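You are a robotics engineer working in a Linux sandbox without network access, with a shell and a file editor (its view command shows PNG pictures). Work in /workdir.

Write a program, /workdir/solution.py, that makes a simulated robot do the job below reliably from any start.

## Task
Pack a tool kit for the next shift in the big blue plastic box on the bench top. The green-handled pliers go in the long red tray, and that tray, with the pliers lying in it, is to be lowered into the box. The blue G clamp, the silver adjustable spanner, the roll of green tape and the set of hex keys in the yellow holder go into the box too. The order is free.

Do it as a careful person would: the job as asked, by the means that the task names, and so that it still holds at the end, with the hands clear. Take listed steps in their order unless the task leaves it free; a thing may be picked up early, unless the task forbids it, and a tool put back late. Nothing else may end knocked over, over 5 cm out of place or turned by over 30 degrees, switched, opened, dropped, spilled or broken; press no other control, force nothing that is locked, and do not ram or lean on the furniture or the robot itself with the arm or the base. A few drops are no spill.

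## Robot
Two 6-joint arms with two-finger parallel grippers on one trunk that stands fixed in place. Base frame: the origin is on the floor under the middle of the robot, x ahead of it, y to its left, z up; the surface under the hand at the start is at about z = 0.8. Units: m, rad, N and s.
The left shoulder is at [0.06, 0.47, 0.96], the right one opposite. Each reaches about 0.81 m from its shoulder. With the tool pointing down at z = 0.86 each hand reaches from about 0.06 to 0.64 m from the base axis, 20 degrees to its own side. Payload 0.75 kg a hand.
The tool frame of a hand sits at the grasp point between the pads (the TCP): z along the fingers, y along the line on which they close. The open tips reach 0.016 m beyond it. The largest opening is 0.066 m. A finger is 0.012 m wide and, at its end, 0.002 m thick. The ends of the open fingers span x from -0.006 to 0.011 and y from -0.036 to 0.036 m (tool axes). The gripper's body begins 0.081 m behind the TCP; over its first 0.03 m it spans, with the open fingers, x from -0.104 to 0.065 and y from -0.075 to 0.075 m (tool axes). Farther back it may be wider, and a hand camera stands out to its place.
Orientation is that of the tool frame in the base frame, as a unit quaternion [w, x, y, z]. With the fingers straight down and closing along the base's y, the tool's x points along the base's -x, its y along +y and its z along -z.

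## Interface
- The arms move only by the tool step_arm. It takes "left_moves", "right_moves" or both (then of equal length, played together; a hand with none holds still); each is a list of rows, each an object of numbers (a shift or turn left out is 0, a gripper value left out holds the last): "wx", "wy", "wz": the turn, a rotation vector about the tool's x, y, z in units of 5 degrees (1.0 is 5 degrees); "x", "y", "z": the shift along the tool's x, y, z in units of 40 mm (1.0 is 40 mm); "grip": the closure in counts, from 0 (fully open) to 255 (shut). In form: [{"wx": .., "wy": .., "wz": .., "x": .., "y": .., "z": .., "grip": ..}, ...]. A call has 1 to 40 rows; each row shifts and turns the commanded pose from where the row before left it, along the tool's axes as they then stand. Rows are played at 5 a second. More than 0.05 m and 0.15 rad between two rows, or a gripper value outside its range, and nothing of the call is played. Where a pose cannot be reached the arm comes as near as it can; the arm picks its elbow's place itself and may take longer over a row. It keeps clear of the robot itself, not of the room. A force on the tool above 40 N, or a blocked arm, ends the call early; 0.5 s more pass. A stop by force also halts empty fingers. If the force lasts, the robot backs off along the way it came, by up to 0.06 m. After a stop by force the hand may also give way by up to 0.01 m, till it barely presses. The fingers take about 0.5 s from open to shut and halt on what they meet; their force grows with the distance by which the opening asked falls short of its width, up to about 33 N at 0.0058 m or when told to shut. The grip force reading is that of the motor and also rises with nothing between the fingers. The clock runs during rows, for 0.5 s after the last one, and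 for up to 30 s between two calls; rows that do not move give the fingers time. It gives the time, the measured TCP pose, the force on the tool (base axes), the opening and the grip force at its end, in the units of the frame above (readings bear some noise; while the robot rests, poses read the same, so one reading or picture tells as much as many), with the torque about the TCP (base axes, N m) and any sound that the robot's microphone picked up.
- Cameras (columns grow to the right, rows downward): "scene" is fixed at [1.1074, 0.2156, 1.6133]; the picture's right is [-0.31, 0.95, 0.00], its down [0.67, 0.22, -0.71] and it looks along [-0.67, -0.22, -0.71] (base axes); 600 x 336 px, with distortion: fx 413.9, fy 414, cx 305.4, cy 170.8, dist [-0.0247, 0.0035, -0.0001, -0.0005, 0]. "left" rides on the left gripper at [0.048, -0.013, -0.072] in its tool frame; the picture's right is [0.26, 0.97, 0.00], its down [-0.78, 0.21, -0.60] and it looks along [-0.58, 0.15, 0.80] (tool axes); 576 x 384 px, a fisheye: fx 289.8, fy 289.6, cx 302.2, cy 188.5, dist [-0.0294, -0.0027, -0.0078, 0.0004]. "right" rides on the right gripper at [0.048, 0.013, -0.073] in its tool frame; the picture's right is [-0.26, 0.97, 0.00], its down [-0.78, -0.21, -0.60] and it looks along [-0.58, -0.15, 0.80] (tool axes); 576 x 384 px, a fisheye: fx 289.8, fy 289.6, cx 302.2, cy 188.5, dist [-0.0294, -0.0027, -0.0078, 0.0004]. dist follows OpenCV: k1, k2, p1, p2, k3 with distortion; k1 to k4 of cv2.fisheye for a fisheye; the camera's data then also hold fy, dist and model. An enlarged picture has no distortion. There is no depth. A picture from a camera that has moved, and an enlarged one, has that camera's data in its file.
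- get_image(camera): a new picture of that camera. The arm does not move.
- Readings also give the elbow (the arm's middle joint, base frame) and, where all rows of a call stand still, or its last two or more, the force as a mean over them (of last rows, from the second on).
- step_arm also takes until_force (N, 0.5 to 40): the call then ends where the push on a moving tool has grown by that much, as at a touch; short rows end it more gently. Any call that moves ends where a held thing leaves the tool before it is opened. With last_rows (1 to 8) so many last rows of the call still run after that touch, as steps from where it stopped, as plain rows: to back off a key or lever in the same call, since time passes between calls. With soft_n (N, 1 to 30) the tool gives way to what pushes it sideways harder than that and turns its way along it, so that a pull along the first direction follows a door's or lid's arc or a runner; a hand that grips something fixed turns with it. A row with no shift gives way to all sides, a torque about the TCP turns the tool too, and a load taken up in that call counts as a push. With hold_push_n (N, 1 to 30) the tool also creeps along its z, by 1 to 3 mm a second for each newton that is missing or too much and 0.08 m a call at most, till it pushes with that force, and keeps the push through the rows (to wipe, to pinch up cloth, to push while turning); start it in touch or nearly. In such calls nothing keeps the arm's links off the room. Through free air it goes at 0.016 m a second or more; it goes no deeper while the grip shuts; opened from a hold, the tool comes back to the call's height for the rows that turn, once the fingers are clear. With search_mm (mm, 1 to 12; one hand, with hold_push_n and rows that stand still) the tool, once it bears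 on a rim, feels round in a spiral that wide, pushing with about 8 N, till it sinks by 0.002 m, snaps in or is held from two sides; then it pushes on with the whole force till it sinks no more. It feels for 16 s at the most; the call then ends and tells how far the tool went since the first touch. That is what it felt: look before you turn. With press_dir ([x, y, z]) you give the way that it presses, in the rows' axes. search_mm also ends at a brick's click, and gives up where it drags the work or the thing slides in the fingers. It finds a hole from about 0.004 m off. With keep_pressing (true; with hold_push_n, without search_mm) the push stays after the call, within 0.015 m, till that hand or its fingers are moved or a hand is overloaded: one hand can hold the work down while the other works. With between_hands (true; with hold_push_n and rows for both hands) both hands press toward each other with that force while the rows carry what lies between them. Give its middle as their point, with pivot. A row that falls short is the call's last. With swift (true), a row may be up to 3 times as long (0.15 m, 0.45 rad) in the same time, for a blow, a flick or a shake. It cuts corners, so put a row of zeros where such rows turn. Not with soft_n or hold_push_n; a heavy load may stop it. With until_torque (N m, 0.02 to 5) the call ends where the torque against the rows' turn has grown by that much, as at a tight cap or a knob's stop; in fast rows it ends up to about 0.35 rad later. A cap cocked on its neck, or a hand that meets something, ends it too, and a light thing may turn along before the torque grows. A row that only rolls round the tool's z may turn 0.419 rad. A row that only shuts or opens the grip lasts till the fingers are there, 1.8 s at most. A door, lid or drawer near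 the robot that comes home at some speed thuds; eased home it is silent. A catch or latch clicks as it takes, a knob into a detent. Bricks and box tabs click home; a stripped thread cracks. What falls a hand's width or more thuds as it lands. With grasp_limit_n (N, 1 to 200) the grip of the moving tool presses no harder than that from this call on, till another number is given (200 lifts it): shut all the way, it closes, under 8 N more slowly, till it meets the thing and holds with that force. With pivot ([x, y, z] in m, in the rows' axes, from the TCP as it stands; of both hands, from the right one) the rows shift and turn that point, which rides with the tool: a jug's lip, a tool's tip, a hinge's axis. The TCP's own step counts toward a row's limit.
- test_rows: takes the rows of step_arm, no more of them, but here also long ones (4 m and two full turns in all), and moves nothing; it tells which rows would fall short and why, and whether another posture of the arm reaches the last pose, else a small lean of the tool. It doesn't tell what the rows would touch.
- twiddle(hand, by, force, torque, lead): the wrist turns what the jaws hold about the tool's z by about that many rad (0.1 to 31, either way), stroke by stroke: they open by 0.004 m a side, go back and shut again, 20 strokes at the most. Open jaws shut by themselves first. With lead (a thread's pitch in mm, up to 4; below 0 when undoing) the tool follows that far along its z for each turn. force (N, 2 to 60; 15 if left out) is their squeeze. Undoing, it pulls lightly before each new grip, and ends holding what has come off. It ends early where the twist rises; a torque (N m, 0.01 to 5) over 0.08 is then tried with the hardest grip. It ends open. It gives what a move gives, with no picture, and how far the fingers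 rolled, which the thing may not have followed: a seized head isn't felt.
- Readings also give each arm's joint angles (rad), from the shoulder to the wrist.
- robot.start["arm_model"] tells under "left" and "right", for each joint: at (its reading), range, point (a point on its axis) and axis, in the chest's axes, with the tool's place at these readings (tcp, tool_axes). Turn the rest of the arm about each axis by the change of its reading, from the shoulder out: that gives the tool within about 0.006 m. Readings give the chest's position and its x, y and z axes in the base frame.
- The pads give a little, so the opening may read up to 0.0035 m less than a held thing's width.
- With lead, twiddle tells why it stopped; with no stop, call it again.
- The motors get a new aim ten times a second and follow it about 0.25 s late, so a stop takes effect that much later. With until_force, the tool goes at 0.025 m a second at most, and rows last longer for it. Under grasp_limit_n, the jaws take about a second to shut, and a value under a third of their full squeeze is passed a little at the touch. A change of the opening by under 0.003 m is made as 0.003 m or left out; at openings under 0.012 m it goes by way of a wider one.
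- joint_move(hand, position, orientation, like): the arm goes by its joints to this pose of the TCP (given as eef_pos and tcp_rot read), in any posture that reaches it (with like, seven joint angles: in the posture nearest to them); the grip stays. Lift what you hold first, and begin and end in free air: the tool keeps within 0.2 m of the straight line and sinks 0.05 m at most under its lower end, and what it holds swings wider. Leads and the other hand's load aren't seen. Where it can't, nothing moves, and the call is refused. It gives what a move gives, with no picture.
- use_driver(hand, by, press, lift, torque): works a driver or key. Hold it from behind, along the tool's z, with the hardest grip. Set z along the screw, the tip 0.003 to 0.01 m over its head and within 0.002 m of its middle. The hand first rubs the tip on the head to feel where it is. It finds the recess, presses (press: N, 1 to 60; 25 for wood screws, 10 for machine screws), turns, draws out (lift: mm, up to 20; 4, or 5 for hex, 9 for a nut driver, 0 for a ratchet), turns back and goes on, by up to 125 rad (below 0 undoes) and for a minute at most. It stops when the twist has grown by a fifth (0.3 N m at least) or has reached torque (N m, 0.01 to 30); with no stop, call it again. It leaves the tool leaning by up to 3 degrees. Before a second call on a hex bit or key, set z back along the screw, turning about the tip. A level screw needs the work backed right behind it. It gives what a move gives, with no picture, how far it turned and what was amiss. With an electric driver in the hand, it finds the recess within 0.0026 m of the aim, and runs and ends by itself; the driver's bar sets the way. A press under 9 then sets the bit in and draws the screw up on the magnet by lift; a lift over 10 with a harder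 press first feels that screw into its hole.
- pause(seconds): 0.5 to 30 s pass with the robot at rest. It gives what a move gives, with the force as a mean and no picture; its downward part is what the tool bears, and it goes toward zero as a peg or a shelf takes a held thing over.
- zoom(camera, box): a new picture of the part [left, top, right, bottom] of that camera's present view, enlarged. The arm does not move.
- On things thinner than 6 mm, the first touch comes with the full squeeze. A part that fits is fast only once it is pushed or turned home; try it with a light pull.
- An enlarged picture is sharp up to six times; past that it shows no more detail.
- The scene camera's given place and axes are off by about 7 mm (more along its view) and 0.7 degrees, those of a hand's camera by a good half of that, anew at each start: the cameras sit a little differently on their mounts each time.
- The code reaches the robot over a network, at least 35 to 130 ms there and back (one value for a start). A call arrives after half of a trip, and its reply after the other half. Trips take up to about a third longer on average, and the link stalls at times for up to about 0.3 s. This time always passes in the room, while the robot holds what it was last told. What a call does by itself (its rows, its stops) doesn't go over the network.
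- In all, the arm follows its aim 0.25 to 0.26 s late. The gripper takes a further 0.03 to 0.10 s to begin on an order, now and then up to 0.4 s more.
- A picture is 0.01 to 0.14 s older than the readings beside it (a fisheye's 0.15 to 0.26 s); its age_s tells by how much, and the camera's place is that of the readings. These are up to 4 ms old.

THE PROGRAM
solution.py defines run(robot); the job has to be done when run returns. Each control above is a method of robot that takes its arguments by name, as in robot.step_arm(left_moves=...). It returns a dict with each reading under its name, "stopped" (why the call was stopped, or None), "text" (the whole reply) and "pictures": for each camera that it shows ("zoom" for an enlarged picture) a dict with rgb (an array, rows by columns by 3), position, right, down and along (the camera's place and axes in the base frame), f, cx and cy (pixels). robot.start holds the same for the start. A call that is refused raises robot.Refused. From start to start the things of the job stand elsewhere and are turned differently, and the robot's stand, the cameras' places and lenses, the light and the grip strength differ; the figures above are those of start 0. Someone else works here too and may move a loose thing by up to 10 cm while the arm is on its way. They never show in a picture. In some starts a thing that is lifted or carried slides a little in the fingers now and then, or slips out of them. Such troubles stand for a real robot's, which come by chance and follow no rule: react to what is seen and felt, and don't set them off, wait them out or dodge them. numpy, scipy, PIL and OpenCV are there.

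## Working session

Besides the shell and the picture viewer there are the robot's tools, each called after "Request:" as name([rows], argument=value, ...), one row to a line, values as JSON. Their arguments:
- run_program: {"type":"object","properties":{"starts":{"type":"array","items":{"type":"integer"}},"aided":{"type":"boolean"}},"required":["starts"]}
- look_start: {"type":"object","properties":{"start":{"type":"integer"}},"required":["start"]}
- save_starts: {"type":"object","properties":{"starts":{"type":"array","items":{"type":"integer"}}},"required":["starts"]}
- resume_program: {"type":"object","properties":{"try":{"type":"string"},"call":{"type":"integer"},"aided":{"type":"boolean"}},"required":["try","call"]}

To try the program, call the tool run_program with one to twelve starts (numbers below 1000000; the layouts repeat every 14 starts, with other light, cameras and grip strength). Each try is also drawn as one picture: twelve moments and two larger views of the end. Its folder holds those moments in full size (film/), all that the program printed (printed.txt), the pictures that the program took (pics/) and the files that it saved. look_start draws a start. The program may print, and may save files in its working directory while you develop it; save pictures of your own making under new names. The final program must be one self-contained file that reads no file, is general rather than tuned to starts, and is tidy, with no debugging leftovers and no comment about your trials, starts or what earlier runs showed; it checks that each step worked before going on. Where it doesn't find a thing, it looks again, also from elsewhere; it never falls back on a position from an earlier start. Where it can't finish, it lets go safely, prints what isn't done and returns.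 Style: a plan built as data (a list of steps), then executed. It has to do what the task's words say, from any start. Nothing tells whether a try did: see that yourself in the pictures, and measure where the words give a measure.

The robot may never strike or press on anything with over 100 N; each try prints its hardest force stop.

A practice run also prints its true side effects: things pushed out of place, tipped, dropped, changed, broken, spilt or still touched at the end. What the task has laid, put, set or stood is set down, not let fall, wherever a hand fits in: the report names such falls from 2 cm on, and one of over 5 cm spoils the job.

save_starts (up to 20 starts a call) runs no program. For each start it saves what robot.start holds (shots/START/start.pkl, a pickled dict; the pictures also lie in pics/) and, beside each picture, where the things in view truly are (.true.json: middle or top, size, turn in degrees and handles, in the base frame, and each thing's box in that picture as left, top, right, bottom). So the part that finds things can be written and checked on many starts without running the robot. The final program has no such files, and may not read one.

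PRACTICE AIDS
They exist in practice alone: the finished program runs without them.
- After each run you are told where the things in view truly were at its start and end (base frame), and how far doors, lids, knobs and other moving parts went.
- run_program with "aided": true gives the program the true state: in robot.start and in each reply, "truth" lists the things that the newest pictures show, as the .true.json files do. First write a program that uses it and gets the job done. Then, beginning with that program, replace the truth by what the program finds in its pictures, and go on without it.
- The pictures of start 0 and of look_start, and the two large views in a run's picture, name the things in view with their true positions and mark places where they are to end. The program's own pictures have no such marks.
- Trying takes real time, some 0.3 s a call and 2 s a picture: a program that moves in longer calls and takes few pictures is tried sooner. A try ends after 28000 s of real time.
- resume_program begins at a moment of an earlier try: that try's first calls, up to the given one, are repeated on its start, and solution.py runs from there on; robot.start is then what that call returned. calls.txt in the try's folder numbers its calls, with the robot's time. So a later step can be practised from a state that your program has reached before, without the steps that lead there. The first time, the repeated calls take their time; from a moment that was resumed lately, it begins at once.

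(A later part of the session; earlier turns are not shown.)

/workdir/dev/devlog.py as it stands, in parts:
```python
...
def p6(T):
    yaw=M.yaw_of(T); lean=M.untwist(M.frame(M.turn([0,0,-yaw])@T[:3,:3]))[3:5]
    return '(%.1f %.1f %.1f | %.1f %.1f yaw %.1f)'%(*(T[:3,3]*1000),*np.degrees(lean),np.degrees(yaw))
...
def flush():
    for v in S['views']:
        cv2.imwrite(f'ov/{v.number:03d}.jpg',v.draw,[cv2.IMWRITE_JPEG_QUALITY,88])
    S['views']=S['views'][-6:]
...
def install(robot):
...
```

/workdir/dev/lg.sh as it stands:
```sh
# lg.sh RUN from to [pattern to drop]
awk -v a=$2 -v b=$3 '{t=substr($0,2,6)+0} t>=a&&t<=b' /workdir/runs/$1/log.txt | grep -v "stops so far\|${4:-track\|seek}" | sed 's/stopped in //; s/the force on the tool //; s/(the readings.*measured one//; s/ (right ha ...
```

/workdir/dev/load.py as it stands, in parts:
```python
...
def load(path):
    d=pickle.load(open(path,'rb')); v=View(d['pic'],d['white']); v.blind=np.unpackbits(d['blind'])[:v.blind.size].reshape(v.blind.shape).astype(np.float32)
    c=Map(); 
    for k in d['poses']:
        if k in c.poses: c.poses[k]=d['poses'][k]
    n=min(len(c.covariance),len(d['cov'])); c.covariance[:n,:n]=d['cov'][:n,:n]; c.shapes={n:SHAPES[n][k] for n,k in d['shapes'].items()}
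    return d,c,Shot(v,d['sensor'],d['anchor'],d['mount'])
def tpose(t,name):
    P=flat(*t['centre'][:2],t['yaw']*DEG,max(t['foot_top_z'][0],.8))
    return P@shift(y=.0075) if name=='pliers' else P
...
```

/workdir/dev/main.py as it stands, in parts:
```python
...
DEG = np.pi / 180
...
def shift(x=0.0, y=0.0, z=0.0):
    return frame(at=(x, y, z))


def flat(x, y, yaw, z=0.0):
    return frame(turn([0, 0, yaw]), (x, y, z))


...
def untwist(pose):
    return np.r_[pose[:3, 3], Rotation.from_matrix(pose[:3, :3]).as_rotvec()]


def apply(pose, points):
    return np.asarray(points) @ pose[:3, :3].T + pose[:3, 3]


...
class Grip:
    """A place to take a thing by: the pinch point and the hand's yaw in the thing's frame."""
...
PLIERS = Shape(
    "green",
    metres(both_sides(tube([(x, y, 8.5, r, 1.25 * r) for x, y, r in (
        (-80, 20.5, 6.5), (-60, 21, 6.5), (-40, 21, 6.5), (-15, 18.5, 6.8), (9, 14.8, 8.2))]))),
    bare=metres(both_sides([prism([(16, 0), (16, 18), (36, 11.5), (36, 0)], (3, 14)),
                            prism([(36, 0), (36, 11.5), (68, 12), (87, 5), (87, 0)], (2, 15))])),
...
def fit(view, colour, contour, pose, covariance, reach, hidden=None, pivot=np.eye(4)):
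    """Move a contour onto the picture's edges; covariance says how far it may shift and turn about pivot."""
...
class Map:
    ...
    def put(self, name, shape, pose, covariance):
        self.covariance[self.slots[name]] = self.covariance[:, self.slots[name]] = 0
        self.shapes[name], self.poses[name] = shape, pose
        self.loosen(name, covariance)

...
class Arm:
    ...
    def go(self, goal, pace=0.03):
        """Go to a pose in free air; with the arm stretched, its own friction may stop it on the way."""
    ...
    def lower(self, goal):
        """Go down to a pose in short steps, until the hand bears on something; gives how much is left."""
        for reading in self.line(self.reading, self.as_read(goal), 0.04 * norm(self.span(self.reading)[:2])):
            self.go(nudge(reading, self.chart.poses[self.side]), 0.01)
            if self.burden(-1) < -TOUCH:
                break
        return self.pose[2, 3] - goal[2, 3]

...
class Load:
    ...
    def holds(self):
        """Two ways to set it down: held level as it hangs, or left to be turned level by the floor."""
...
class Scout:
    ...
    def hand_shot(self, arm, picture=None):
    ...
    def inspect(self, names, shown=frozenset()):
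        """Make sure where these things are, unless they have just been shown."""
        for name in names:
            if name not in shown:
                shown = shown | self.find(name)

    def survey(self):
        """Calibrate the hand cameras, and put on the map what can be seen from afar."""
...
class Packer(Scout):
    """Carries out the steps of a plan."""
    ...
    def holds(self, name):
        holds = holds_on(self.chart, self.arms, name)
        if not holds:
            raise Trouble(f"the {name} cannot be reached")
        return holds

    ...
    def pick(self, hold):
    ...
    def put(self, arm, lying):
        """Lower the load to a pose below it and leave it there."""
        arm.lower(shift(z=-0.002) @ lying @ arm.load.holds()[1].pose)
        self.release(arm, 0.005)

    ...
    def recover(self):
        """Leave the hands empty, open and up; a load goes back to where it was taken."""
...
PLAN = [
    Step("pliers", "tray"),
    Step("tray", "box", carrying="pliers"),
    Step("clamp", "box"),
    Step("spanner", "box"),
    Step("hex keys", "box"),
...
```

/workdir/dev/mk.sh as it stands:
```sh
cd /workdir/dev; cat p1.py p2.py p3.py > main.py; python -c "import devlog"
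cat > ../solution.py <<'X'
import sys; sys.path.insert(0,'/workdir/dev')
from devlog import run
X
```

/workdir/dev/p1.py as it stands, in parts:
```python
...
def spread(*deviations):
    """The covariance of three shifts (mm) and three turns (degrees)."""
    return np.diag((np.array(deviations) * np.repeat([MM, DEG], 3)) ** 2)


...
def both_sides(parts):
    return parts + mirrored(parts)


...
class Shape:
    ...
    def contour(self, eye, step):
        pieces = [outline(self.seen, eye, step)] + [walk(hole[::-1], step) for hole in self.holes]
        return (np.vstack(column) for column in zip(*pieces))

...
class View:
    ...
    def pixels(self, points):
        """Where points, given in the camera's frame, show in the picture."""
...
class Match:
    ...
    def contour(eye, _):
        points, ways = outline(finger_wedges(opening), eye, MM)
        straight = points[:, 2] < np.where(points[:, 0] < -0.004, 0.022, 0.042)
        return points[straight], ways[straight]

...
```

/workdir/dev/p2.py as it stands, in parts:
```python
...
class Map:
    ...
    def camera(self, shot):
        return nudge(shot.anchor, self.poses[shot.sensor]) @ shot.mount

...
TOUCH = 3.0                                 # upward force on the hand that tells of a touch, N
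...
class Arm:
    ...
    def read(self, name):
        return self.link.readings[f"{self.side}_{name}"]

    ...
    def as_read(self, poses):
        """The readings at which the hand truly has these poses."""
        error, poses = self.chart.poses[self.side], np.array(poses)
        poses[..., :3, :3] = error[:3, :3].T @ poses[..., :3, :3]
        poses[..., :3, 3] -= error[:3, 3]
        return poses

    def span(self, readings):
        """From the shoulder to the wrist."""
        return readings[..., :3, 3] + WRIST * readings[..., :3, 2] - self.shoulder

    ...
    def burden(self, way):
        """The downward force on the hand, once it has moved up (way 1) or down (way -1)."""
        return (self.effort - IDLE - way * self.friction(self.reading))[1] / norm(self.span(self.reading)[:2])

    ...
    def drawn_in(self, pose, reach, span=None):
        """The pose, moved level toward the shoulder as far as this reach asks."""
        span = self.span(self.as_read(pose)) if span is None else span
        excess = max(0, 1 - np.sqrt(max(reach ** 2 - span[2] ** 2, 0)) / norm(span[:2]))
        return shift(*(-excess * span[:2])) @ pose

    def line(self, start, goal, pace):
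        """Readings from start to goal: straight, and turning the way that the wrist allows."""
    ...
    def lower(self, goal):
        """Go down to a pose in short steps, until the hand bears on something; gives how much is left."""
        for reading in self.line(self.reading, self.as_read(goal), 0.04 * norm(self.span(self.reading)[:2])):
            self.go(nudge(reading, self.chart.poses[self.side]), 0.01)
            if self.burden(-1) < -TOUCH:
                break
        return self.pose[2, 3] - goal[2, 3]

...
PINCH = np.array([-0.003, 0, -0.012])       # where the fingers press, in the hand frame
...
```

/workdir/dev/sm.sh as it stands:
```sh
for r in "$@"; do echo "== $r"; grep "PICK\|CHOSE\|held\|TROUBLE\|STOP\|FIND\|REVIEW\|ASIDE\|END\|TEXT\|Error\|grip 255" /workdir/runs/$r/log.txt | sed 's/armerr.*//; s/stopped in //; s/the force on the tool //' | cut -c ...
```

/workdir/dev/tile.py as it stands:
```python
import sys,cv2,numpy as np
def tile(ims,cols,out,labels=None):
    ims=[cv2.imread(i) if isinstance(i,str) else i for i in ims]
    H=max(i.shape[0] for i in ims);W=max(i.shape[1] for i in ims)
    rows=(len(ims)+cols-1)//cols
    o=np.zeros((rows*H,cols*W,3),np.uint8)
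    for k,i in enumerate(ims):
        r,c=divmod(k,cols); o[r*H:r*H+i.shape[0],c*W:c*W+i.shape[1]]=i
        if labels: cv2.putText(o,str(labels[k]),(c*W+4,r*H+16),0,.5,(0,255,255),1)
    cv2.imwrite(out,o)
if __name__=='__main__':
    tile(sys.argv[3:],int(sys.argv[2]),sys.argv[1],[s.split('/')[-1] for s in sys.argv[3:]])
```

```bash
cd /workdir/dev; cat > exp1.py <<'E'
import devlog, main as M, numpy as np, traceback
from main import *
def run(robot):
    devlog.install(robot)
    p=Packer(robot,PLAN); p.survey()
    for x,w in ((0.022,0.038),(0.029,0.033),(0.040,0.027),(0.047,0.025),(0.060,0.024),(0.010,0.046)):
        try:
            PLIERS.grips[:]=[Grip(x,0,0,w,0.064,0.002,pitch=25,roll=0)]
            p.inspect(['pliers']); h=p.holds('pliers')[0]; arm=h.arm
            p.pick(h); out=[]
            def note():
                p.hand_shot(arm); s=untwist(inv(arm.load.hold.pose)@arm.load.pose); out.append('%.0f/%.0f'%(np.degrees(s[4]),np.degrees(s[3])))
            P=arm.pose
            for k in range(2):
                note(); arm.go(shift(z=.1)@P,0.015); arm.go(shift(z=.1,x=.05)@P@flat(0,0,.5),0.02); arm.go(shift(z=.1)@P,0.02); note(); arm.lower(P)
            note()
            print('x',x,'width %.1f'%(arm.load.width*1000),'weight %.1f'%arm.load.weight,out)
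            p.put(arm,arm.load.origin)
        except Trouble as e:
            print(x,e); p.recover()
    devlog.flush()
E
cat > ../solution.py <<'X'
import sys; sys.path.insert(0,'/workdir/dev')
from exp1 import run
X
```

```text
(no output)
```

Request:
run_program(starts=[1,2], aided=true)

```text
start 1: the program ran to its end; ended at 429 s after 344 calls; force stops 0; side effects: none; picture: runs/011_start1/film.png
truly, at the start (base frame, m): pliers middle [0.316, 0.437, 0.808], turned 178.0 degrees; pin tray middle [0.404, 0.348, 0.812], turned -8.0 degrees; parts tote middle [0.442, 0.067, 0.86], turned -1.0 degrees; g clamp middle [0.447, -0.216, 0.813], turned -6.0 degrees; adjustable spanner middle [0.461, -0.373, 0.808], turned 157.0 degrees; insulating tape middle [0.702, -0.161, 0.809], turned 83.0 degrees; hex key set middle [0.675, 0.278, 0.814], turned 3.0 degrees
truly, at the end (base frame, m): pliers middle [0.261, 0.436, 0.808], turned -180.0 degrees; pin tray middle [0.404, 0.348, 0.812], turned -8.0 degrees; parts tote middle [0.442, 0.067, 0.86], turned -1.0 degrees; g clamp middle [0.447, -0.216, 0.813], turned -6.0 degrees; adjustable spanner middle [0.461, -0.373, 0.808], turned 157.0 degrees; insulating tape middle [0.702, -0.161, 0.809], turned 83.0 degrees; hex key set middle [0.675, 0.278, 0.814], turned 3.0 degrees; route card middle [0.625, 0.55, 0.801], turned -90.0 degrees
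0.022 the pliers cannot be reached
x 0.029 width 32.8 weight 1.0 ['-23/-4', '-23/-4', '-23/-4', '-23/-4', '-23/-4']
x 0.04 width 27.8 weight 0.7 ['-21/-2', '-21/-2', '-21/-2', '-21/-2', '-49/-4']
x 0.047 width 22.8 weight 0.6 ['-8/-4', '-8/-3', '-9/-4', '-10/-4', '-11/-4']
0.06 something is in the way of the pliers
x 0.01 width 47.0 weight 1.1 ['2/-2', '2/-2', '1/-2', '2/-2', '1/-2']

start 2: the program ran to its end; ended at 364 s after 269 calls; force stops 1, the hardest at 40 N; side effects: pliers was dropped, not set down; picture: runs/011_start2/film.png
truly, at the start (base frame, m): pliers middle [0.349, 0.45, 0.808], turned 26.0 degrees; pin tray middle [0.456, 0.314, 0.812], turned 7.0 degrees; parts tote middle [0.48, 0.0, 0.86], turned -90.0 degrees; g clamp middle [0.453, -0.276, 0.813], turned -24.0 degrees; adjustable spanner middle [0.402, -0.443, 0.808], turned -26.0 degrees; insulating tape middle [0.622, -0.382, 0.809], turned -172.0 degrees; hex key set middle [0.664, 0.295, 0.814], turned 106.0 degrees
truly, at the end (base frame, m): pliers middle [0.513, 0.434, 0.808], turned 23.0 degrees; pin tray middle [0.456, 0.314, 0.812], turned 7.0 degrees; parts tote middle [0.48, 0.0, 0.86], turned -90.0 degrees; g clamp middle [0.453, -0.276, 0.813], turned -24.0 degrees; adjustable spanner middle [0.402, -0.443, 0.808], turned -26.0 degrees; insulating tape middle [0.622, -0.382, 0.809], turned -172.0 degrees; hex key set middle [0.664, 0.295, 0.814], turned 106.0 degrees; route card middle [0.675, 0.5, 0.801], turned -90.0 degrees; grease brush middle [0.575, 0.73, 0.807], turned -85.0 degrees; cleaning pad middle [0.73, 0.6, 0.816]; screw tray middle [0.775, 0.47, 0.817], turned -88.0 degrees; zinc screw middle [0.807, 0.48, 0.809], turned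 168.0 degrees; grease tin middle [0.76, 0.76, 0.825], turned -90.0 degrees; pre-inked stamp middle [0.79, 0.3, 0.834], turned -90.0 degrees
truly, parts that move: emergency stop slides from 0 (shut) to 8 (open) mm: -0 at the start, -0 to -0 on the way, -0 at the end; line stop button slides from 0 (shut) to 6 (open) mm: -0 at the start, -0 to -0 on the way, -0 at the end; line start button slides from 0 (shut) to 6 (open) mm: -0 at the start, -0 to -0 on the way, -0 at the end
0.022 the pliers slipped out of the fingers
0.029 the left arm was stopped: stopped in row 1 (left hand): the held thing left the tool; the commanded pose is now the measured one
x 0.04 width 26.9 weight 1.8 ['18/2', '55/1', '21/5', '24/4', '22/3']
0.04 the left arm was stopped: stopped in row 4 (left hand): the force on the tool passed its limit at 40 N (the readings are from after the stop); the commanded pose is now the measured one
x 0.047 width 22.6 weight 2.4 ['3/7', '5/6', '17/6', '18/4', '19/4']
0.06 the pliers is no longer where it was
0.01 the pliers slipped out of the fingers
```

```bash
cd /workdir/dev; sh sm.sh 011_start2 | grep -v "FIND\|CHOSE" | cut -c1-150;  grep -B4 "in the way" ../runs/011_start1/log.txt | cut -c1-170; grep -B3 "STOP row 4" ../runs/011_start2/log.txt | cut -c1-270 | sed 's/stopped in//; s/(the readings.*measured one//'
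```

```text
== 011_start2
[  37.7] PICK pliers left cost 0.00 hand (25.0 0.0 18.0 | 0.0 0.0 yaw 0.0) 
[  63.9]    #34 l2 F [4 0 7] w 37.1 grip 255 gf 33.5
[  66.2]    TEXT ['row 7 (left hand): the held thing left the tool; the commanded pose is now the measured one']
[  66.2] TROUBLE the pliers slipped out of the fingers
[  73.4] PICK pliers left cost 0.00 hand (32.0 0.0 18.0 | 0.0 0.0 yaw 0.0) 
[ 100.3]    #62 l2 F [1 0 5] w 33.7 grip 255 gf 33.0
[ 103.6]   v20 held 0.93/0.43 in hand (-28.3 -0.1 -25.6 | -0.5 -20.8 yaw 0.0) world (348.2 463.0 830.6 | -0.8 -20.9 yaw 25.9)
[ 104.8]   v21 held 0.95/0.43 in hand (-28.6 -0.2 -25.3 | 0.3 -23.1 yaw -0.3) world (348.4 462.5 831.3 | -0.1 -23.1 yaw 25.6)
[ 108.4]    TEXT ['row 1 (left hand): the held thing left the tool; the commanded pose is now the measured one']
[ 108.4]    #69 l9 F [2 0 0] w 20.7 STOP row 1 (left hand): the held thing left the tool; the commanded pose is now the measured one -> (423.6 475.6 9
[ 108.4] TROUBLE the left arm was stopped: row 1 (left hand): the held thing left the tool; the commanded pose is now the measured one
[ 127.1] PICK pliers left cost 0.00 hand (43.0 0.0 18.0 | 0.0 0.0 yaw 0.0) 
[ 150.4]    #104 l2 F [-10   1   2] w 26.9 grip 255 gf 33.5
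[ 153.6]   v27 held 0.82/0.33 in hand (-38.4 0.0 -28.8 | -1.8 -16.9 yaw -0.7) world (444.9 528.0 826.4 | -2.0 -16.6 yaw -6.7)
[ 154.8]   v28 held 0.86/0.32 in hand (-38.0 0.0 -28.9 | -1.6 -18.5 yaw -1.1) world (445.6 528.0 826.7 | -1.8 -18.3 yaw -6.9)
[ 163.1]   v29 held 0.85/0.56 in hand (-24.0 0.0 -44.7 | -1.1 -54.7 yaw 0.6) world (458.4 526.6 909.9 | -1.0 -54.1 yaw -5.3)
[ 172.7]   v30 held 0.74/0.26 in hand (-46.3 -0.9 -21.2 | -4.5 -20.9 yaw 0.0) world (435.6 528.0 833.0 | -4.8 -19.8 yaw -5.8)
[ 181.1]   v31 held 0.72/0.25 in hand (-47.6 -1.0 -22.8 | -3.5 -24.5 yaw -0.1) world (437.0 527.1 934.0 | -3.5 -24.1 yaw -5.9)
[ 190.5]   v32 held 0.70/0.24 in hand (-49.3 -1.3 -20.2 | -3.6 -22.1 yaw 1.8) world (436.5 527.1 837.6 | -3.6 -22.8 yaw -4.1)
[ 195.9]    #139 l4 F [-4 -1  1] w 19.0 STOP row 4 (left hand): passed its limit at 40 N (the readings are from after the stop); the commanded pose is
[ 195.9] TROUBLE the left arm was stopped: row 4 (left hand): passed its limit at 40 N (the readings are from after the stop); the commanded pose is n
[ 230.5] PICK pliers left cost 0.00 hand (50.0 0.0 18.0 | 0.0 0.0 yaw 0.0) 
[ 252.3]    #180 l2 F [7 0 7] w 22.6 grip 255 gf 32.8
[ 255.5]   v38 held 1.00/0.25 in hand (-50.1 -0.3 -18.1 | -5.8 -2.8 yaw -1.1) world (439.6 529.6 837.6 | -6.1 -2.2 yaw -7.4)
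[ 256.7]   v39 held 1.00/0.25 in hand (-50.1 -0.4 -18.0 | -6.7 -3.0 yaw -1.1) world (440.2 529.8 838.2 | -7.0 -2.5 yaw -7.4)
[ 265.1]   v40 held 1.00/0.25 in hand (-49.9 -0.1 -19.4 | -6.3 -4.6 yaw -1.3) world (441.4 528.9 937.7 | -6.7 -4.3 yaw -7.7)
[ 274.6]   v41 held 0.86/0.29 in hand (-45.5 -0.0 -29.4 | -5.2 -16.8 yaw -2.6) world (444.0 528.4 825.7 | -5.4 -16.4 yaw -8.5)
[ 282.9]   v42 held 0.88/0.28 in hand (-45.1 0.2 -30.3 | -3.7 -18.3 yaw -3.1) world (445.9 527.6 927.5 | -3.9 -18.1 yaw -9.0)
[ 292.3]   v43 held 0.88/0.28 in hand (-44.9 0.2 -30.6 | -3.6 -19.2 yaw -3.5) world (444.6 529.5 824.7 | -3.6 -18.4 yaw -9.6)
[ 308.3] PICK pliers left cost 0.00 hand (63.0 0.0 18.0 | 0.0 0.0 yaw 0.0) 
[ 324.1] TROUBLE the pliers is no longer where it was
[ 330.6] PICK pliers left cost 0.00 hand (13.0 0.0 18.0 | 0.0 0.0 yaw 0.0) 
[ 354.4]    #261 l2 F [3 0 0] w 47.1 grip 255 gf 33.0
[ 357.7]   v53 held 0.99/0.49 in hand (-12.9 0.1 -17.7 | -1.4 1.1 yaw -0.2) world (440.8 527.7 842.7 | -2.0 -0.2 yaw -4.4)
[ 358.9]   v54 held 0.99/0.49 in hand (-12.8 0.1 -17.8 | -1.4 1.1 yaw -0.3) world (441.8 527.7 843.1 | -1.9 -0.2 yaw -4.4)
[ 361.7]    TEXT ['row 8 (left hand): the held thing left the tool; the commanded pose is now the measured one']
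[ 361.7] TROUBLE the pliers slipped out of the fingers
[ 327.7]   v48 left track tray 1.00/0.55 ok (408.2 351.6 800.3 | -0.2 0.3 yaw 171.4) err [4.2 3.6 0.3] yaw -0.6
[ 327.7]   v48 left track pliers 0.94/1.00 ok (264.9 434.2 799.8 | -0.7 -1.2 yaw -178.7) err [4.7 3.7 1.9] yaw 0.3
[ 327.7]   v48 left track hex keys 0.92/0.61 ok (678.4 280.1 800.2 | 0.1 -0.1 yaw 2.4) err [3.4 2.1 0.2] yaw -0.6
[ 329.3]    #260 l3 F [-2  0  8] w 65.6 -> (206.7 431.4 971.9 | 0.3 0.6 yaw 0.7) miss [0.1 0.7 1. ] 0.1 L268 b-3.6/-22.4
[ 329.3] TROUBLE something is in the way of the pliers
```

```bash
cd /workdir/dev; python - <<'E'
s=open('p2.py').read()
s=s.replace('''            if self.burden(-1) < -TOUCH:
''','''            if self.burden(-1) < -TOUCH * max(1, 0.4 / overhang):
''')
s=s.replace('''        for reading in self.line(self.reading, self.as_read(goal), 0.04 * norm(self.span(self.reading)[:2])):
''','''        overhang = norm(self.span(self.as_read(goal))[:2])
        for reading in self.line(self.reading, self.as_read(goal), 0.04 * max(overhang, 0.2)):
''')
open('p2.py','w').write(s)
E
sh mk.sh
cat > exp1.py <<'E'
import devlog, main as M, numpy as np, traceback
from main import *
def run(robot):
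    devlog.install(robot)
    p=Packer(robot,PLAN); p.survey()
    for name,x,w in [('pliers',0.029,0.033),('tape',0,0),('pliers',0.047,0.024),('hex keys',0,0),('pliers',0.010,0.046),('tape',0,0)]*2:
        try:
            if x: PLIERS.grips[:]=[Grip(x,0,0,w,0.064,0.002,pitch=25,roll=0)]
            p.inspect([name]); h=p.holds(name)[0]; arm=h.arm; out=[]
            p.pick(h)
            def note():
                p.hand_shot(arm); s=untwist(inv(arm.load.hold.pose)@arm.load.pose); d=apply(arm.load.pose,PINCH)-apply(arm.load.hold.pose,PINCH); out.append('%.0f/%.0f(%.0f,%.0f)'%(np.degrees(s[4]),np.degrees(s[3]),d[0]*1000,d[2]*1000))
            P=arm.pose; Q=arm.drawn_in(shift(z=.1)@P,.55)
            note(); arm.go(Q,0.015); arm.go(Q@flat(-.04,0,.3),0.02); arm.go(Q,0.02); note(); arm.lower(P); note()
            print(name,x,'w %.1f'%(arm.load.width*1000),*out)
            p.put(arm,arm.load.origin)
        except Trouble as e:
            print(name,x,*out,str(e)[:30]); p.recover()
    devlog.flush()
E
cat > ../solution.py <<'X'
import sys; sys.path.insert(0,'/workdir/dev')
from exp1 import run
X
```

```text
(no output)
```

Request:
run_program(starts=[0,2,7], aided=true)

```text
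start 0: the program ran to its end; ended at 855 s after 631 calls; force stops 0; side effects: none; picture: runs/012_start0/film.png
truly, at the start (base frame, m): pliers middle [0.38, 0.388, 0.808], turned 123.0 degrees; pin tray middle [0.538, 0.212, 0.812], turned -174.0 degrees; parts tote middle [0.44, -0.05, 0.86], turned -90.0 degrees; g clamp middle [0.415, -0.331, 0.813], turned 5.0 degrees; adjustable spanner middle [0.464, -0.45, 0.808], turned -170.0 degrees; insulating tape middle [0.66, -0.322, 0.809], turned 139.0 degrees; hex key set middle [0.601, 0.332, 0.814], turned -39.0 degrees
truly, at the end (base frame, m): pliers middle [0.359, 0.398, 0.808], turned 127.0 degrees; pin tray middle [0.538, 0.212, 0.812], turned -174.0 degrees; parts tote middle [0.44, -0.05, 0.86], turned -90.0 degrees; g clamp middle [0.415, -0.331, 0.813], turned 5.0 degrees; adjustable spanner middle [0.464, -0.45, 0.808], turned -170.0 degrees; insulating tape middle [0.664, -0.322, 0.809], turned 145.0 degrees; hex key set middle [0.599, 0.331, 0.814], turned -40.0 degrees; rubber mallet middle [0.8, -0.02, 0.829], turned -2.0 degrees
pliers 0.029 w 33.7 -1/-0(-1,-0) -2/0(-1,-1) -4/-1(-0,-1)
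tape 0 w 13.7 -0/1(1,-0) -0/1(1,-0) -0/1(2,-0)
pliers 0.047 w 22.6 -2/-1(11,1) -2/3(12,0) -2/2(12,1)
hex keys 0 w 35.5 0/-0(0,0) 0/-0(0,0) 0/-0(0,0)
pliers 0.01 w 47.0 -1/-0(-1,-1) -1/0(-2,-1) -1/-0(-2,-0)
tape 0 w 14.1 0/2(2,-1) 0/2(2,-1) 0/1(1,-1)
pliers 0.029 w 34.0 0/0(-1,0) -1/0(-1,1) -3/-0(-1,0)
tape 0 w 14.1 -0/2(2,0) 0/1(1,0) 1/1(1,0)
pliers 0.047 w 22.6 -2/-1(11,1) -2/3(11,1) -2/3(12,1)
hex keys 0 w 35.5 0/0(0,-0) 0/0(0,-0) 0/0(0,-0)
pliers 0.01 w 47.4 -0/-1(-1,-0) 0/0(-1,0) -0/-0(-1,0)
tape 0 w 14.4 -0/1(4,-0) 0/1(4,-0) 1/1(4,-0)

start 2: the program ran to its end; ended at 1036 s after 647 calls; force stops 0; side effects: none; picture: runs/012_start2/film.png
truly, at the start (base frame, m): pliers middle [0.349, 0.45, 0.808], turned 26.0 degrees; pin tray middle [0.456, 0.314, 0.812], turned 7.0 degrees; parts tote middle [0.48, 0.0, 0.86], turned -90.0 degrees; g clamp middle [0.453, -0.276, 0.813], turned -24.0 degrees; adjustable spanner middle [0.402, -0.443, 0.808], turned -26.0 degrees; insulating tape middle [0.622, -0.382, 0.809], turned -172.0 degrees; hex key set middle [0.664, 0.295, 0.814], turned 106.0 degrees
truly, at the end (base frame, m): pliers middle [0.391, 0.437, 0.808], turned 73.0 degrees; pin tray middle [0.456, 0.314, 0.812], turned 7.0 degrees; parts tote middle [0.48, 0.0, 0.86], turned -90.0 degrees; g clamp middle [0.453, -0.276, 0.813], turned -24.0 degrees; adjustable spanner middle [0.402, -0.443, 0.808], turned -26.0 degrees; insulating tape middle [0.621, -0.383, 0.809], turned -160.0 degrees; hex key set middle [0.666, 0.298, 0.814], turned 107.0 degrees
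truly, parts that move: emergency stop slides from 0 (shut) to 8 (open) mm: -0 at the start, -0 to -0 on the way, -0 at the end; direction switch turns from 0 (shut) to 90 (open) degrees: 0 at the start, 0 to 0 on the way, 0 at the end; line start button slides from 0 (shut) to 6 (open) mm: -0 at the start, -0 to -0 on the way, -0 at the end
pliers 0.029 the pliers is no longer where 
tape 0 w 12.8 -0/-1(2,-0) -0/-1(2,-0) -0/-1(2,-0)
pliers 0.047 -0/-1(2,-0) -0/-1(2,-0) -0/-1(2,-0) the pliers cannot be found
hex keys 0 w 37.1 -6/-9(2,2) -7/-13(3,3) -7/-13(3,3)
pliers 0.01 -6/-9(2,2) -7/-13(3,3) -7/-13(3,3) the pliers cannot be found
tape 0 w 12.9 -1/-1(2,0) -0/-1(2,0) -1/-1(2,0)
pliers 0.029 -1/-1(2,0) -0/-1(2,0) -1/-1(2,0) the pliers cannot be found
tape 0 w 13.3 -0/-1(3,-1) -0/-1(3,-1) -0/-1(3,-1)
pliers 0.047 -0/-1(3,-1) -0/-1(3,-1) -0/-1(3,-1) the pliers cannot be found
hex keys 0 w 36.9 -6/-9(1,2) -6/-9(1,2) -6/-9(1,1)
pliers 0.01 -6/-9(1,2) -6/-9(1,2) -6/-9(1,1) the pliers cannot be found
tape 0 w 13.6 3/0(-0,0) 3/0(-0,0) 3/0(-0,0)

start 7: the program ran to its end; ended at 896 s after 599 calls; force stops 0; side effects: pliers tipped; pliers was dropped, not set down; picture: runs/012_start7/film.png
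truly, at the start (base frame, m): pliers middle [0.338, 0.546, 0.808], turned -38.0 degrees; pin tray middle [0.375, 0.329, 0.812], turned -2.0 degrees; parts tote middle [0.444, 0.05, 0.86], turned -90.0 degrees; g clamp middle [0.315, -0.223, 0.813], turned -159.0 degrees; adjustable spanner middle [0.548, -0.347, 0.808], turned -16.0 degrees; insulating tape middle [0.665, -0.242, 0.809], turned -80.0 degrees; hex key set middle [0.594, 0.37, 0.814], turned -47.0 degrees
truly, at the end (base frame, m): pliers middle [0.311, 0.213, 0.884], turned -90.0 degrees; pin tray middle [0.375, 0.329, 0.812], turned -2.0 degrees; parts tote middle [0.444, 0.05, 0.86], turned -90.0 degrees; g clamp middle [0.315, -0.223, 0.813], turned -159.0 degrees; adjustable spanner middle [0.548, -0.347, 0.808], turned -16.0 degrees; insulating tape middle [0.666, -0.243, 0.809], turned -97.0 degrees; hex key set middle [0.675, 0.338, 0.814], turned -52.0 degrees; rubber mallet middle [0.804, 0.08, 0.829], turned -2.0 degrees
pliers 0.029 24/-4(-0,-2) the pliers slipped out of the 
tape 0 w 15.2 1/1(3,0) 4/1(2,-1) 5/-0(3,-1)
pliers 0.047 w 22.6 19/2(-1,1) 25/-2(0,0) 22/-2(0,-1)
hex keys 0 the hex keys is no longer wher
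pliers 0.01 w 47.2 -1/-1(-1,2) 3/-1(0,3) 3/-0(0,2)
tape 0 w 14.8 1/1(4,0) 5/0(3,-0) 7/-0(3,-1)
pliers 0.029 w 33.5 23/-2(-0,-1) 85/1(2,-9) 83/2(1,-11)
tape 0 w 15.2 2/-1(2,0) 4/-1(2,-0) 5/-0(2,-0)
pliers 0.047 2/-1(2,0) 4/-1(2,-0) 5/-0(2,-0) the pliers cannot be found
hex keys 0 w 35.5 -5/-2(1,4) -3/-2(1,2) -5/-2(1,4)
pliers 0.01 -5/-2(1,4) -3/-2(1,2) -5/-2(1,4) the pliers cannot be found
tape 0 w 14.8 3/-1(2,-1) 3/-0(2,-1) 4/-0(2,-1)
```

```bash
cd /workdir/dev; grep "grip 255" ../runs/012_start7/log.txt | head -3; sh lg.sh 012_start2 10 125 "#\|track [^p]" | cut -c1-150 | head -40
```

```text
[  73.7]    #34 l2 F [ 7  3 13] w 32.4 grip 255 gf 29.7
[ 114.9]    #64 r2 F [18  6  1] w 15.2 grip 255 gf 30.1
[ 181.6]    #112 l2 F [-6  0  7] w 22.6 grip 255 gf 30.1
[  10.1]   v7 scene seek tray []
[  10.1]   v8 scene seek tray ['1.00/1.00@[447. 316.]']
[  10.1]   v8 adopt tray (454.8 316.1 799.9 | 0.0 0.1 yaw 7.0) err [-1.2  2.1 -0.1] yaw 0.0
[  10.1]   v7 scene seek pliers ['0.24/1.00@[ 600. -415.]', '0.21/1.00@[ 596. -411.]']
[  10.1]   v8 scene seek pliers ['0.95/1.00@[334. 461.]']
[  10.1]   v8 adopt pliers (345.3 459.6 799.9 | 0.0 -0.1 yaw 26.4) err [-0.4  2.9  1.9] yaw 0.4
[  10.1]   v8 scene track pliers 0.93/1.00 ok (345.0 459.9 799.9 | 0.0 -0.1 yaw 26.4) err [-0.7  3.2  1.9] yaw 0.4
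[  10.1]   v10 left track pliers 1.00/1.00 ok (343.9 460.4 799.9 | 0.1 -0.1 yaw 26.5) err [-1.8  3.7  1.9] yaw 0.5
[  10.1]   v7 scene seek clamp ['0.96/0.77@[ 456. -272.]']
[  10.1]   v7 adopt clamp (457.4 -270.8 800.1 | -0.1 0.1 yaw -24.2) err [4.4 5.2 0.1] yaw -0.2
[  10.1]   v7 scene seek spanner ['0.63/1.00@[ 406. -445.]', '0.63/1.00@[ 407. -444.]', '0.49/0.59@[ 252. -284.]']
[  10.1]   v8 scene seek spanner ['0.45/1.00@[339. 444.]', '0.44/1.00@[338. 443.]', '0.34/1.00@[241. 544.]']
[  10.1]   v9 scene seek spanner ['0.65/1.00@[ 406. -444.]', '0.64/1.00@[ 406. -444.]', '0.44/0.60@[786.  42.]']
[  10.1]   v10 left seek spanner ['0.58/1.00@[877. 270.]', '0.51/1.00@[998. 235.]', '0.47/1.00@[1000.  238.]']
[  10.1]   v11 right seek spanner ['0.77/1.00@[ 415. -445.]', '0.72/1.00@[ 418. -446.]', '0.58/1.00@[ 417. -444.]']
[  10.1]   v11 adopt spanner (414.0 -444.7 800.0 | 0.0 0.0 yaw -24.8) err [12.  -1.7 -0. ] yaw 1.2
[  10.1]   v7 scene seek tape ['1.00/1.00@[ 626. -380.]']
[  10.1]   v7 adopt tape (629.8 -376.8 800.0 | 0.0 0.0 yaw -2.6) err [ 7.8  5.2 -0. ] yaw 0.0
[  10.1]   v7 scene seek hex keys ['0.51/0.68@[744.  31.]', '0.34/0.60@[722.  35.]', '0.33/0.62@[713.  32.]']
[  10.1]   v8 scene seek hex keys ['0.94/1.00@[666. 297.]']
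[  10.1]   v8 adopt hex keys (665.8 296.6 800.0 | 0.0 0.0 yaw 105.2) err [1.8 1.6 0. ] yaw -0.8
[  10.1] FIND pliers cpu 43
[  42.9]   v12 left track pliers 1.00/1.00 ok (345.4 460.4 799.8 | 0.0 -0.2 yaw 26.2) err [-0.3  3.7  1.8] yaw 0.2
[  42.9] PICK pliers left cost 0.00 hand (32.0 0.0 18.0 | 0.0 0.0 yaw 0.0) armerr [-3.2 -0.2 -1.9] [-1.5  0.2  1.3]
[  47.7]   v14 left track pliers 1.00/0.41 ok (345.8 460.6 799.8 | 0.0 -0.2 yaw 26.0) err [0.1 3.9 1.8] yaw 0.0
[  62.9]   v15 left track pliers 0.41/0.51 FAIL (345.8 460.6 799.8 | 0.0 -0.2 yaw 26.0) err [-41.9  16.9   1.8] yaw -47.0
[  62.9]   v15 left seek pliers ['0.59/0.62@[384. 442.]', '0.38/0.78@[373. 391.]']
[  62.9] TROUBLE the pliers is no longer where it was
[  66.5] FIND tape cpu 45
[  74.1] PICK tape right cost 0.08 hand (-11.2 -21.2 22.1 | 0.0 -10.0 yaw -30.0) armerr [1.5 0.5 1.4] [4.7 1.7 0.6]
[  99.4]   v20 held 1.00/0.42 in hand (-6.2 23.3 -21.9 | 5.8 8.9 yaw 29.4) world (627.0 -378.0 845.8 | 1.1 -0.8 yaw -3.2)
[ 100.6]   v21 held 1.00/0.41 in hand (-6.2 23.3 -21.9 | 5.8 8.9 yaw 28.7) world (627.4 -377.9 846.7 | 1.3 -0.9 yaw -3.9)
[ 107.8]   v22 held 1.00/0.41 in hand (-6.1 23.3 -22.0 | 5.5 8.9 yaw 28.7) world (612.1 -378.7 944.2 | 1.2 -0.9 yaw -3.8)
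[ 116.5]   v23 held 1.00/0.41 in hand (-6.2 23.3 -21.8 | 5.8 8.8 yaw 28.7) world (625.5 -377.2 842.9 | 1.1 -0.4 yaw -3.6)
```

```bash
cd /workdir/dev; sh lg.sh 012_start2 126 175 "#\|track [^p]" | cut -c1-150 | head -20; python tile.py t.png 2 ../runs/012_start2/ov/015.jpg ../runs/012_start2/ov/016.jpg ../runs/012_start2/ov/025.jpg ../runs/012_start2/ov/029.jpg
```

```text
[ 131.2] FIND pliers cpu 47
[ 137.9]   v25 left track pliers 0.23/1.00 FAIL (345.4 460.6 799.8 | 0.0 -0.2 yaw 26.0) err [-42.3  16.9   1.8] yaw -47.0
[ 137.9]   v25 left seek pliers ['0.49/1.00@[364. 454.]', '0.49/1.00@[364. 454.]', '0.40/1.00@[313. 405.]']
[ 142.3]   v26 left track pliers 0.22/1.00 FAIL (345.4 460.7 799.8 | 0.0 -0.2 yaw 26.0) err [-42.3  17.    1.8] yaw -47.0
[ 142.3]   v26 left seek pliers ['0.49/1.00@[365. 454.]', '0.49/1.00@[365. 454.]', '0.47/0.95@[384. 443.]']
[ 147.4]   v27 left track pliers 0.27/1.00 FAIL (345.4 460.7 799.8 | 0.0 -0.2 yaw 26.0) err [-42.3  17.    1.8] yaw -47.0
[ 147.4]   v27 left seek pliers ['0.54/0.94@[362. 454.]', '0.53/0.96@[384. 441.]', '0.53/0.96@[384. 441.]']
[ 150.5]   v28 scene seek pliers ['0.24/1.00@[ 603. -418.]', '0.20/1.00@[ 596. -415.]']
[ 150.5]   v29 scene seek pliers ['0.46/1.00@[358. 455.]', '0.46/1.00@[359. 454.]', '0.46/0.94@[400. 365.]']
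[ 150.5]   v30 scene seek pliers ['0.72/0.20@[762. 293.]', '0.30/0.59@[729. 292.]', '0.25/1.00@[ 601. -419.]']
[ 155.2]   v31 left seek pliers ['0.50/1.00@[389. 446.]', '0.48/1.00@[369. 456.]', '0.48/1.00@[369. 456.]']
[ 155.2]   v31 adopt pliers (388.7 446.2 800.0 | -0.0 -0.0 yaw 73.0) err [4.8 7.  2. ] yaw -0.0
[ 160.1]   v32 left track pliers 0.50/0.99 FAIL (388.0 445.5 800.0 | -0.0 -0.0 yaw 73.0) err [4.2 6.3 2. ] yaw 0.0
[ 160.1]   v32 left seek pliers ['0.51/0.99@[384. 443.]', '0.51/0.99@[384. 443.]', '0.40/1.00@[313. 405.]']
[ 164.1]   v33 left track pliers 0.50/1.00 FAIL (388.4 445.8 800.0 | -0.0 -0.0 yaw 72.9) err [4.6 6.6 2. ] yaw -0.1
[ 164.1]   v33 left seek pliers ['0.50/1.00@[366. 454.]', '0.50/1.00@[366. 454.]', '0.50/1.00@[385. 443.]']
[ 169.2]   v34 left track pliers 0.51/0.92 FAIL (388.4 445.8 800.0 | -0.0 -0.0 yaw 72.9) err [4.6 6.6 2. ] yaw -0.1
[ 169.2]   v34 left seek pliers ['0.51/0.93@[384. 442.]', '0.50/1.00@[363. 454.]', '0.50/1.00@[363. 454.]']
[ 173.3]   v35 right seek pliers ['0.34/1.00@[ 682. -374.]', '0.27/1.00@[ 567. -381.]']
```

View /workdir/dev/t.png

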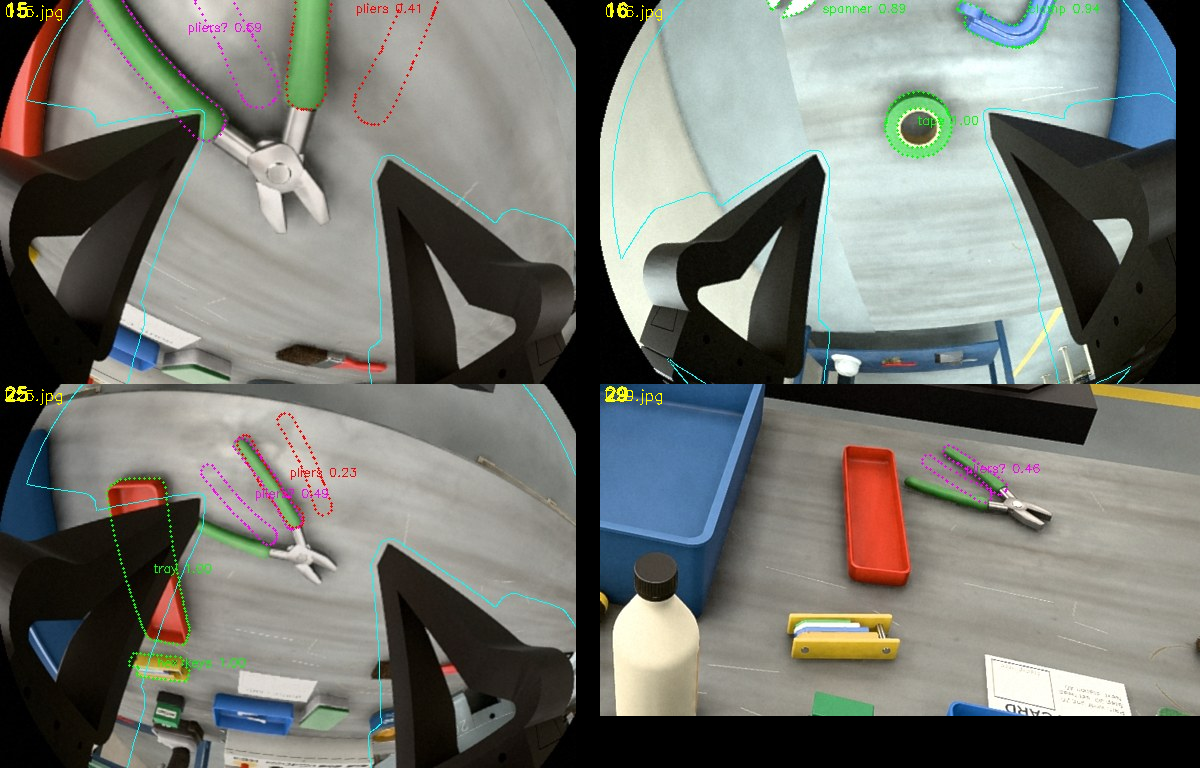

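```bash
cd /workdir/dev; cat > q3.py <<'E'
from load import *
from devlog import p6
import time
def pl(a,px):
    S=shift(x=px)@flat(0,0,-a/2*DEG)@shift(x=-px)
    half=[apply(S,p) for p in PLIERS.seen[:len(PLIERS.seen)//2]]
    return replace(PLIERS,seen=both_sides(half))
d,c,shot=load('../runs/012_start2/shots/032.pkl')
ims=[]
for n in (15,25,29,32,33):
    d,c,shot=load(f'../runs/012_start2/shots/{n:03d}.pkl'); t=d['truth']['pliers']
    out=[]
    for px in (.036,.040,.044,.048):
      for a in range(20,50,1):
        s=pl(a,px); P=flat(.37,.45,(73-a/2)*DEG,.8)
        P=tpose(t,'pliers')@shift(x=px)@flat(0,0,-a/2*DEG)@shift(x=-px)
        m=fit(shot.view,'green',s.contour,inv(c.camera(shot))@P,spread(10,10,1,.5,.5,5),16)
        out.append((round(m.support,2),a,px,m,s))
    out.sort(key=lambda o:-o[0]); print(n,[o[:3] for o in out[:7]],p6(c.camera(shot)@out[0][3].pose))
    m,s=out[0][3:]; im=np.ascontiguousarray(shot.view.picture['rgb'][...,::-1])
    for u in shot.view.pixels(apply(m.pose,s.contour(inv(m.pose)[:3,3],.003)[0])): cv2.circle(im,(int(u[0]),int(u[1])),1,(0,0,255),-1)
    for u in shot.view.pixels(apply(m.pose,[(x,0,.015) for x in (.03,.04,.05)])): cv2.circle(im,(int(u[0]),int(u[1])),2,(255,0,0),-1)
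    ims.append(im)
print(t)
tile([ims[0],ims[3]],2,'t.png')
E
python q3.py
```

```text
15 [(np.float64(1.0), 28, 0.044), (np.float64(1.0), 25, 0.048), (np.float64(1.0), 26, 0.048), (np.float64(0.99), 27, 0.048), (np.float64(0.98), 27, 0.044), (np.float64(0.97), 29, 0.044), (np.float64(0.97), 24, 0.048)] (373.5 446.5 799.5 | 0.2 -0.8 yaw 58.2)Traceback (most recent call last):
  File "/workdir/dev/q3.py", line 21, in <module>
    for u in shot.view.pixels(apply(m.pose,s.contour(inv(m.pose)[:3,3],.003)[0])): cv2.circle(im,(int(u[0]),int(u[1])),1,(0,0,255),-1)
                                           ~~~~~~~~~~~~~~~~~~~~~~~~~~~~~~~~~^^^
TypeError: 'generator' object is not subscriptable
```

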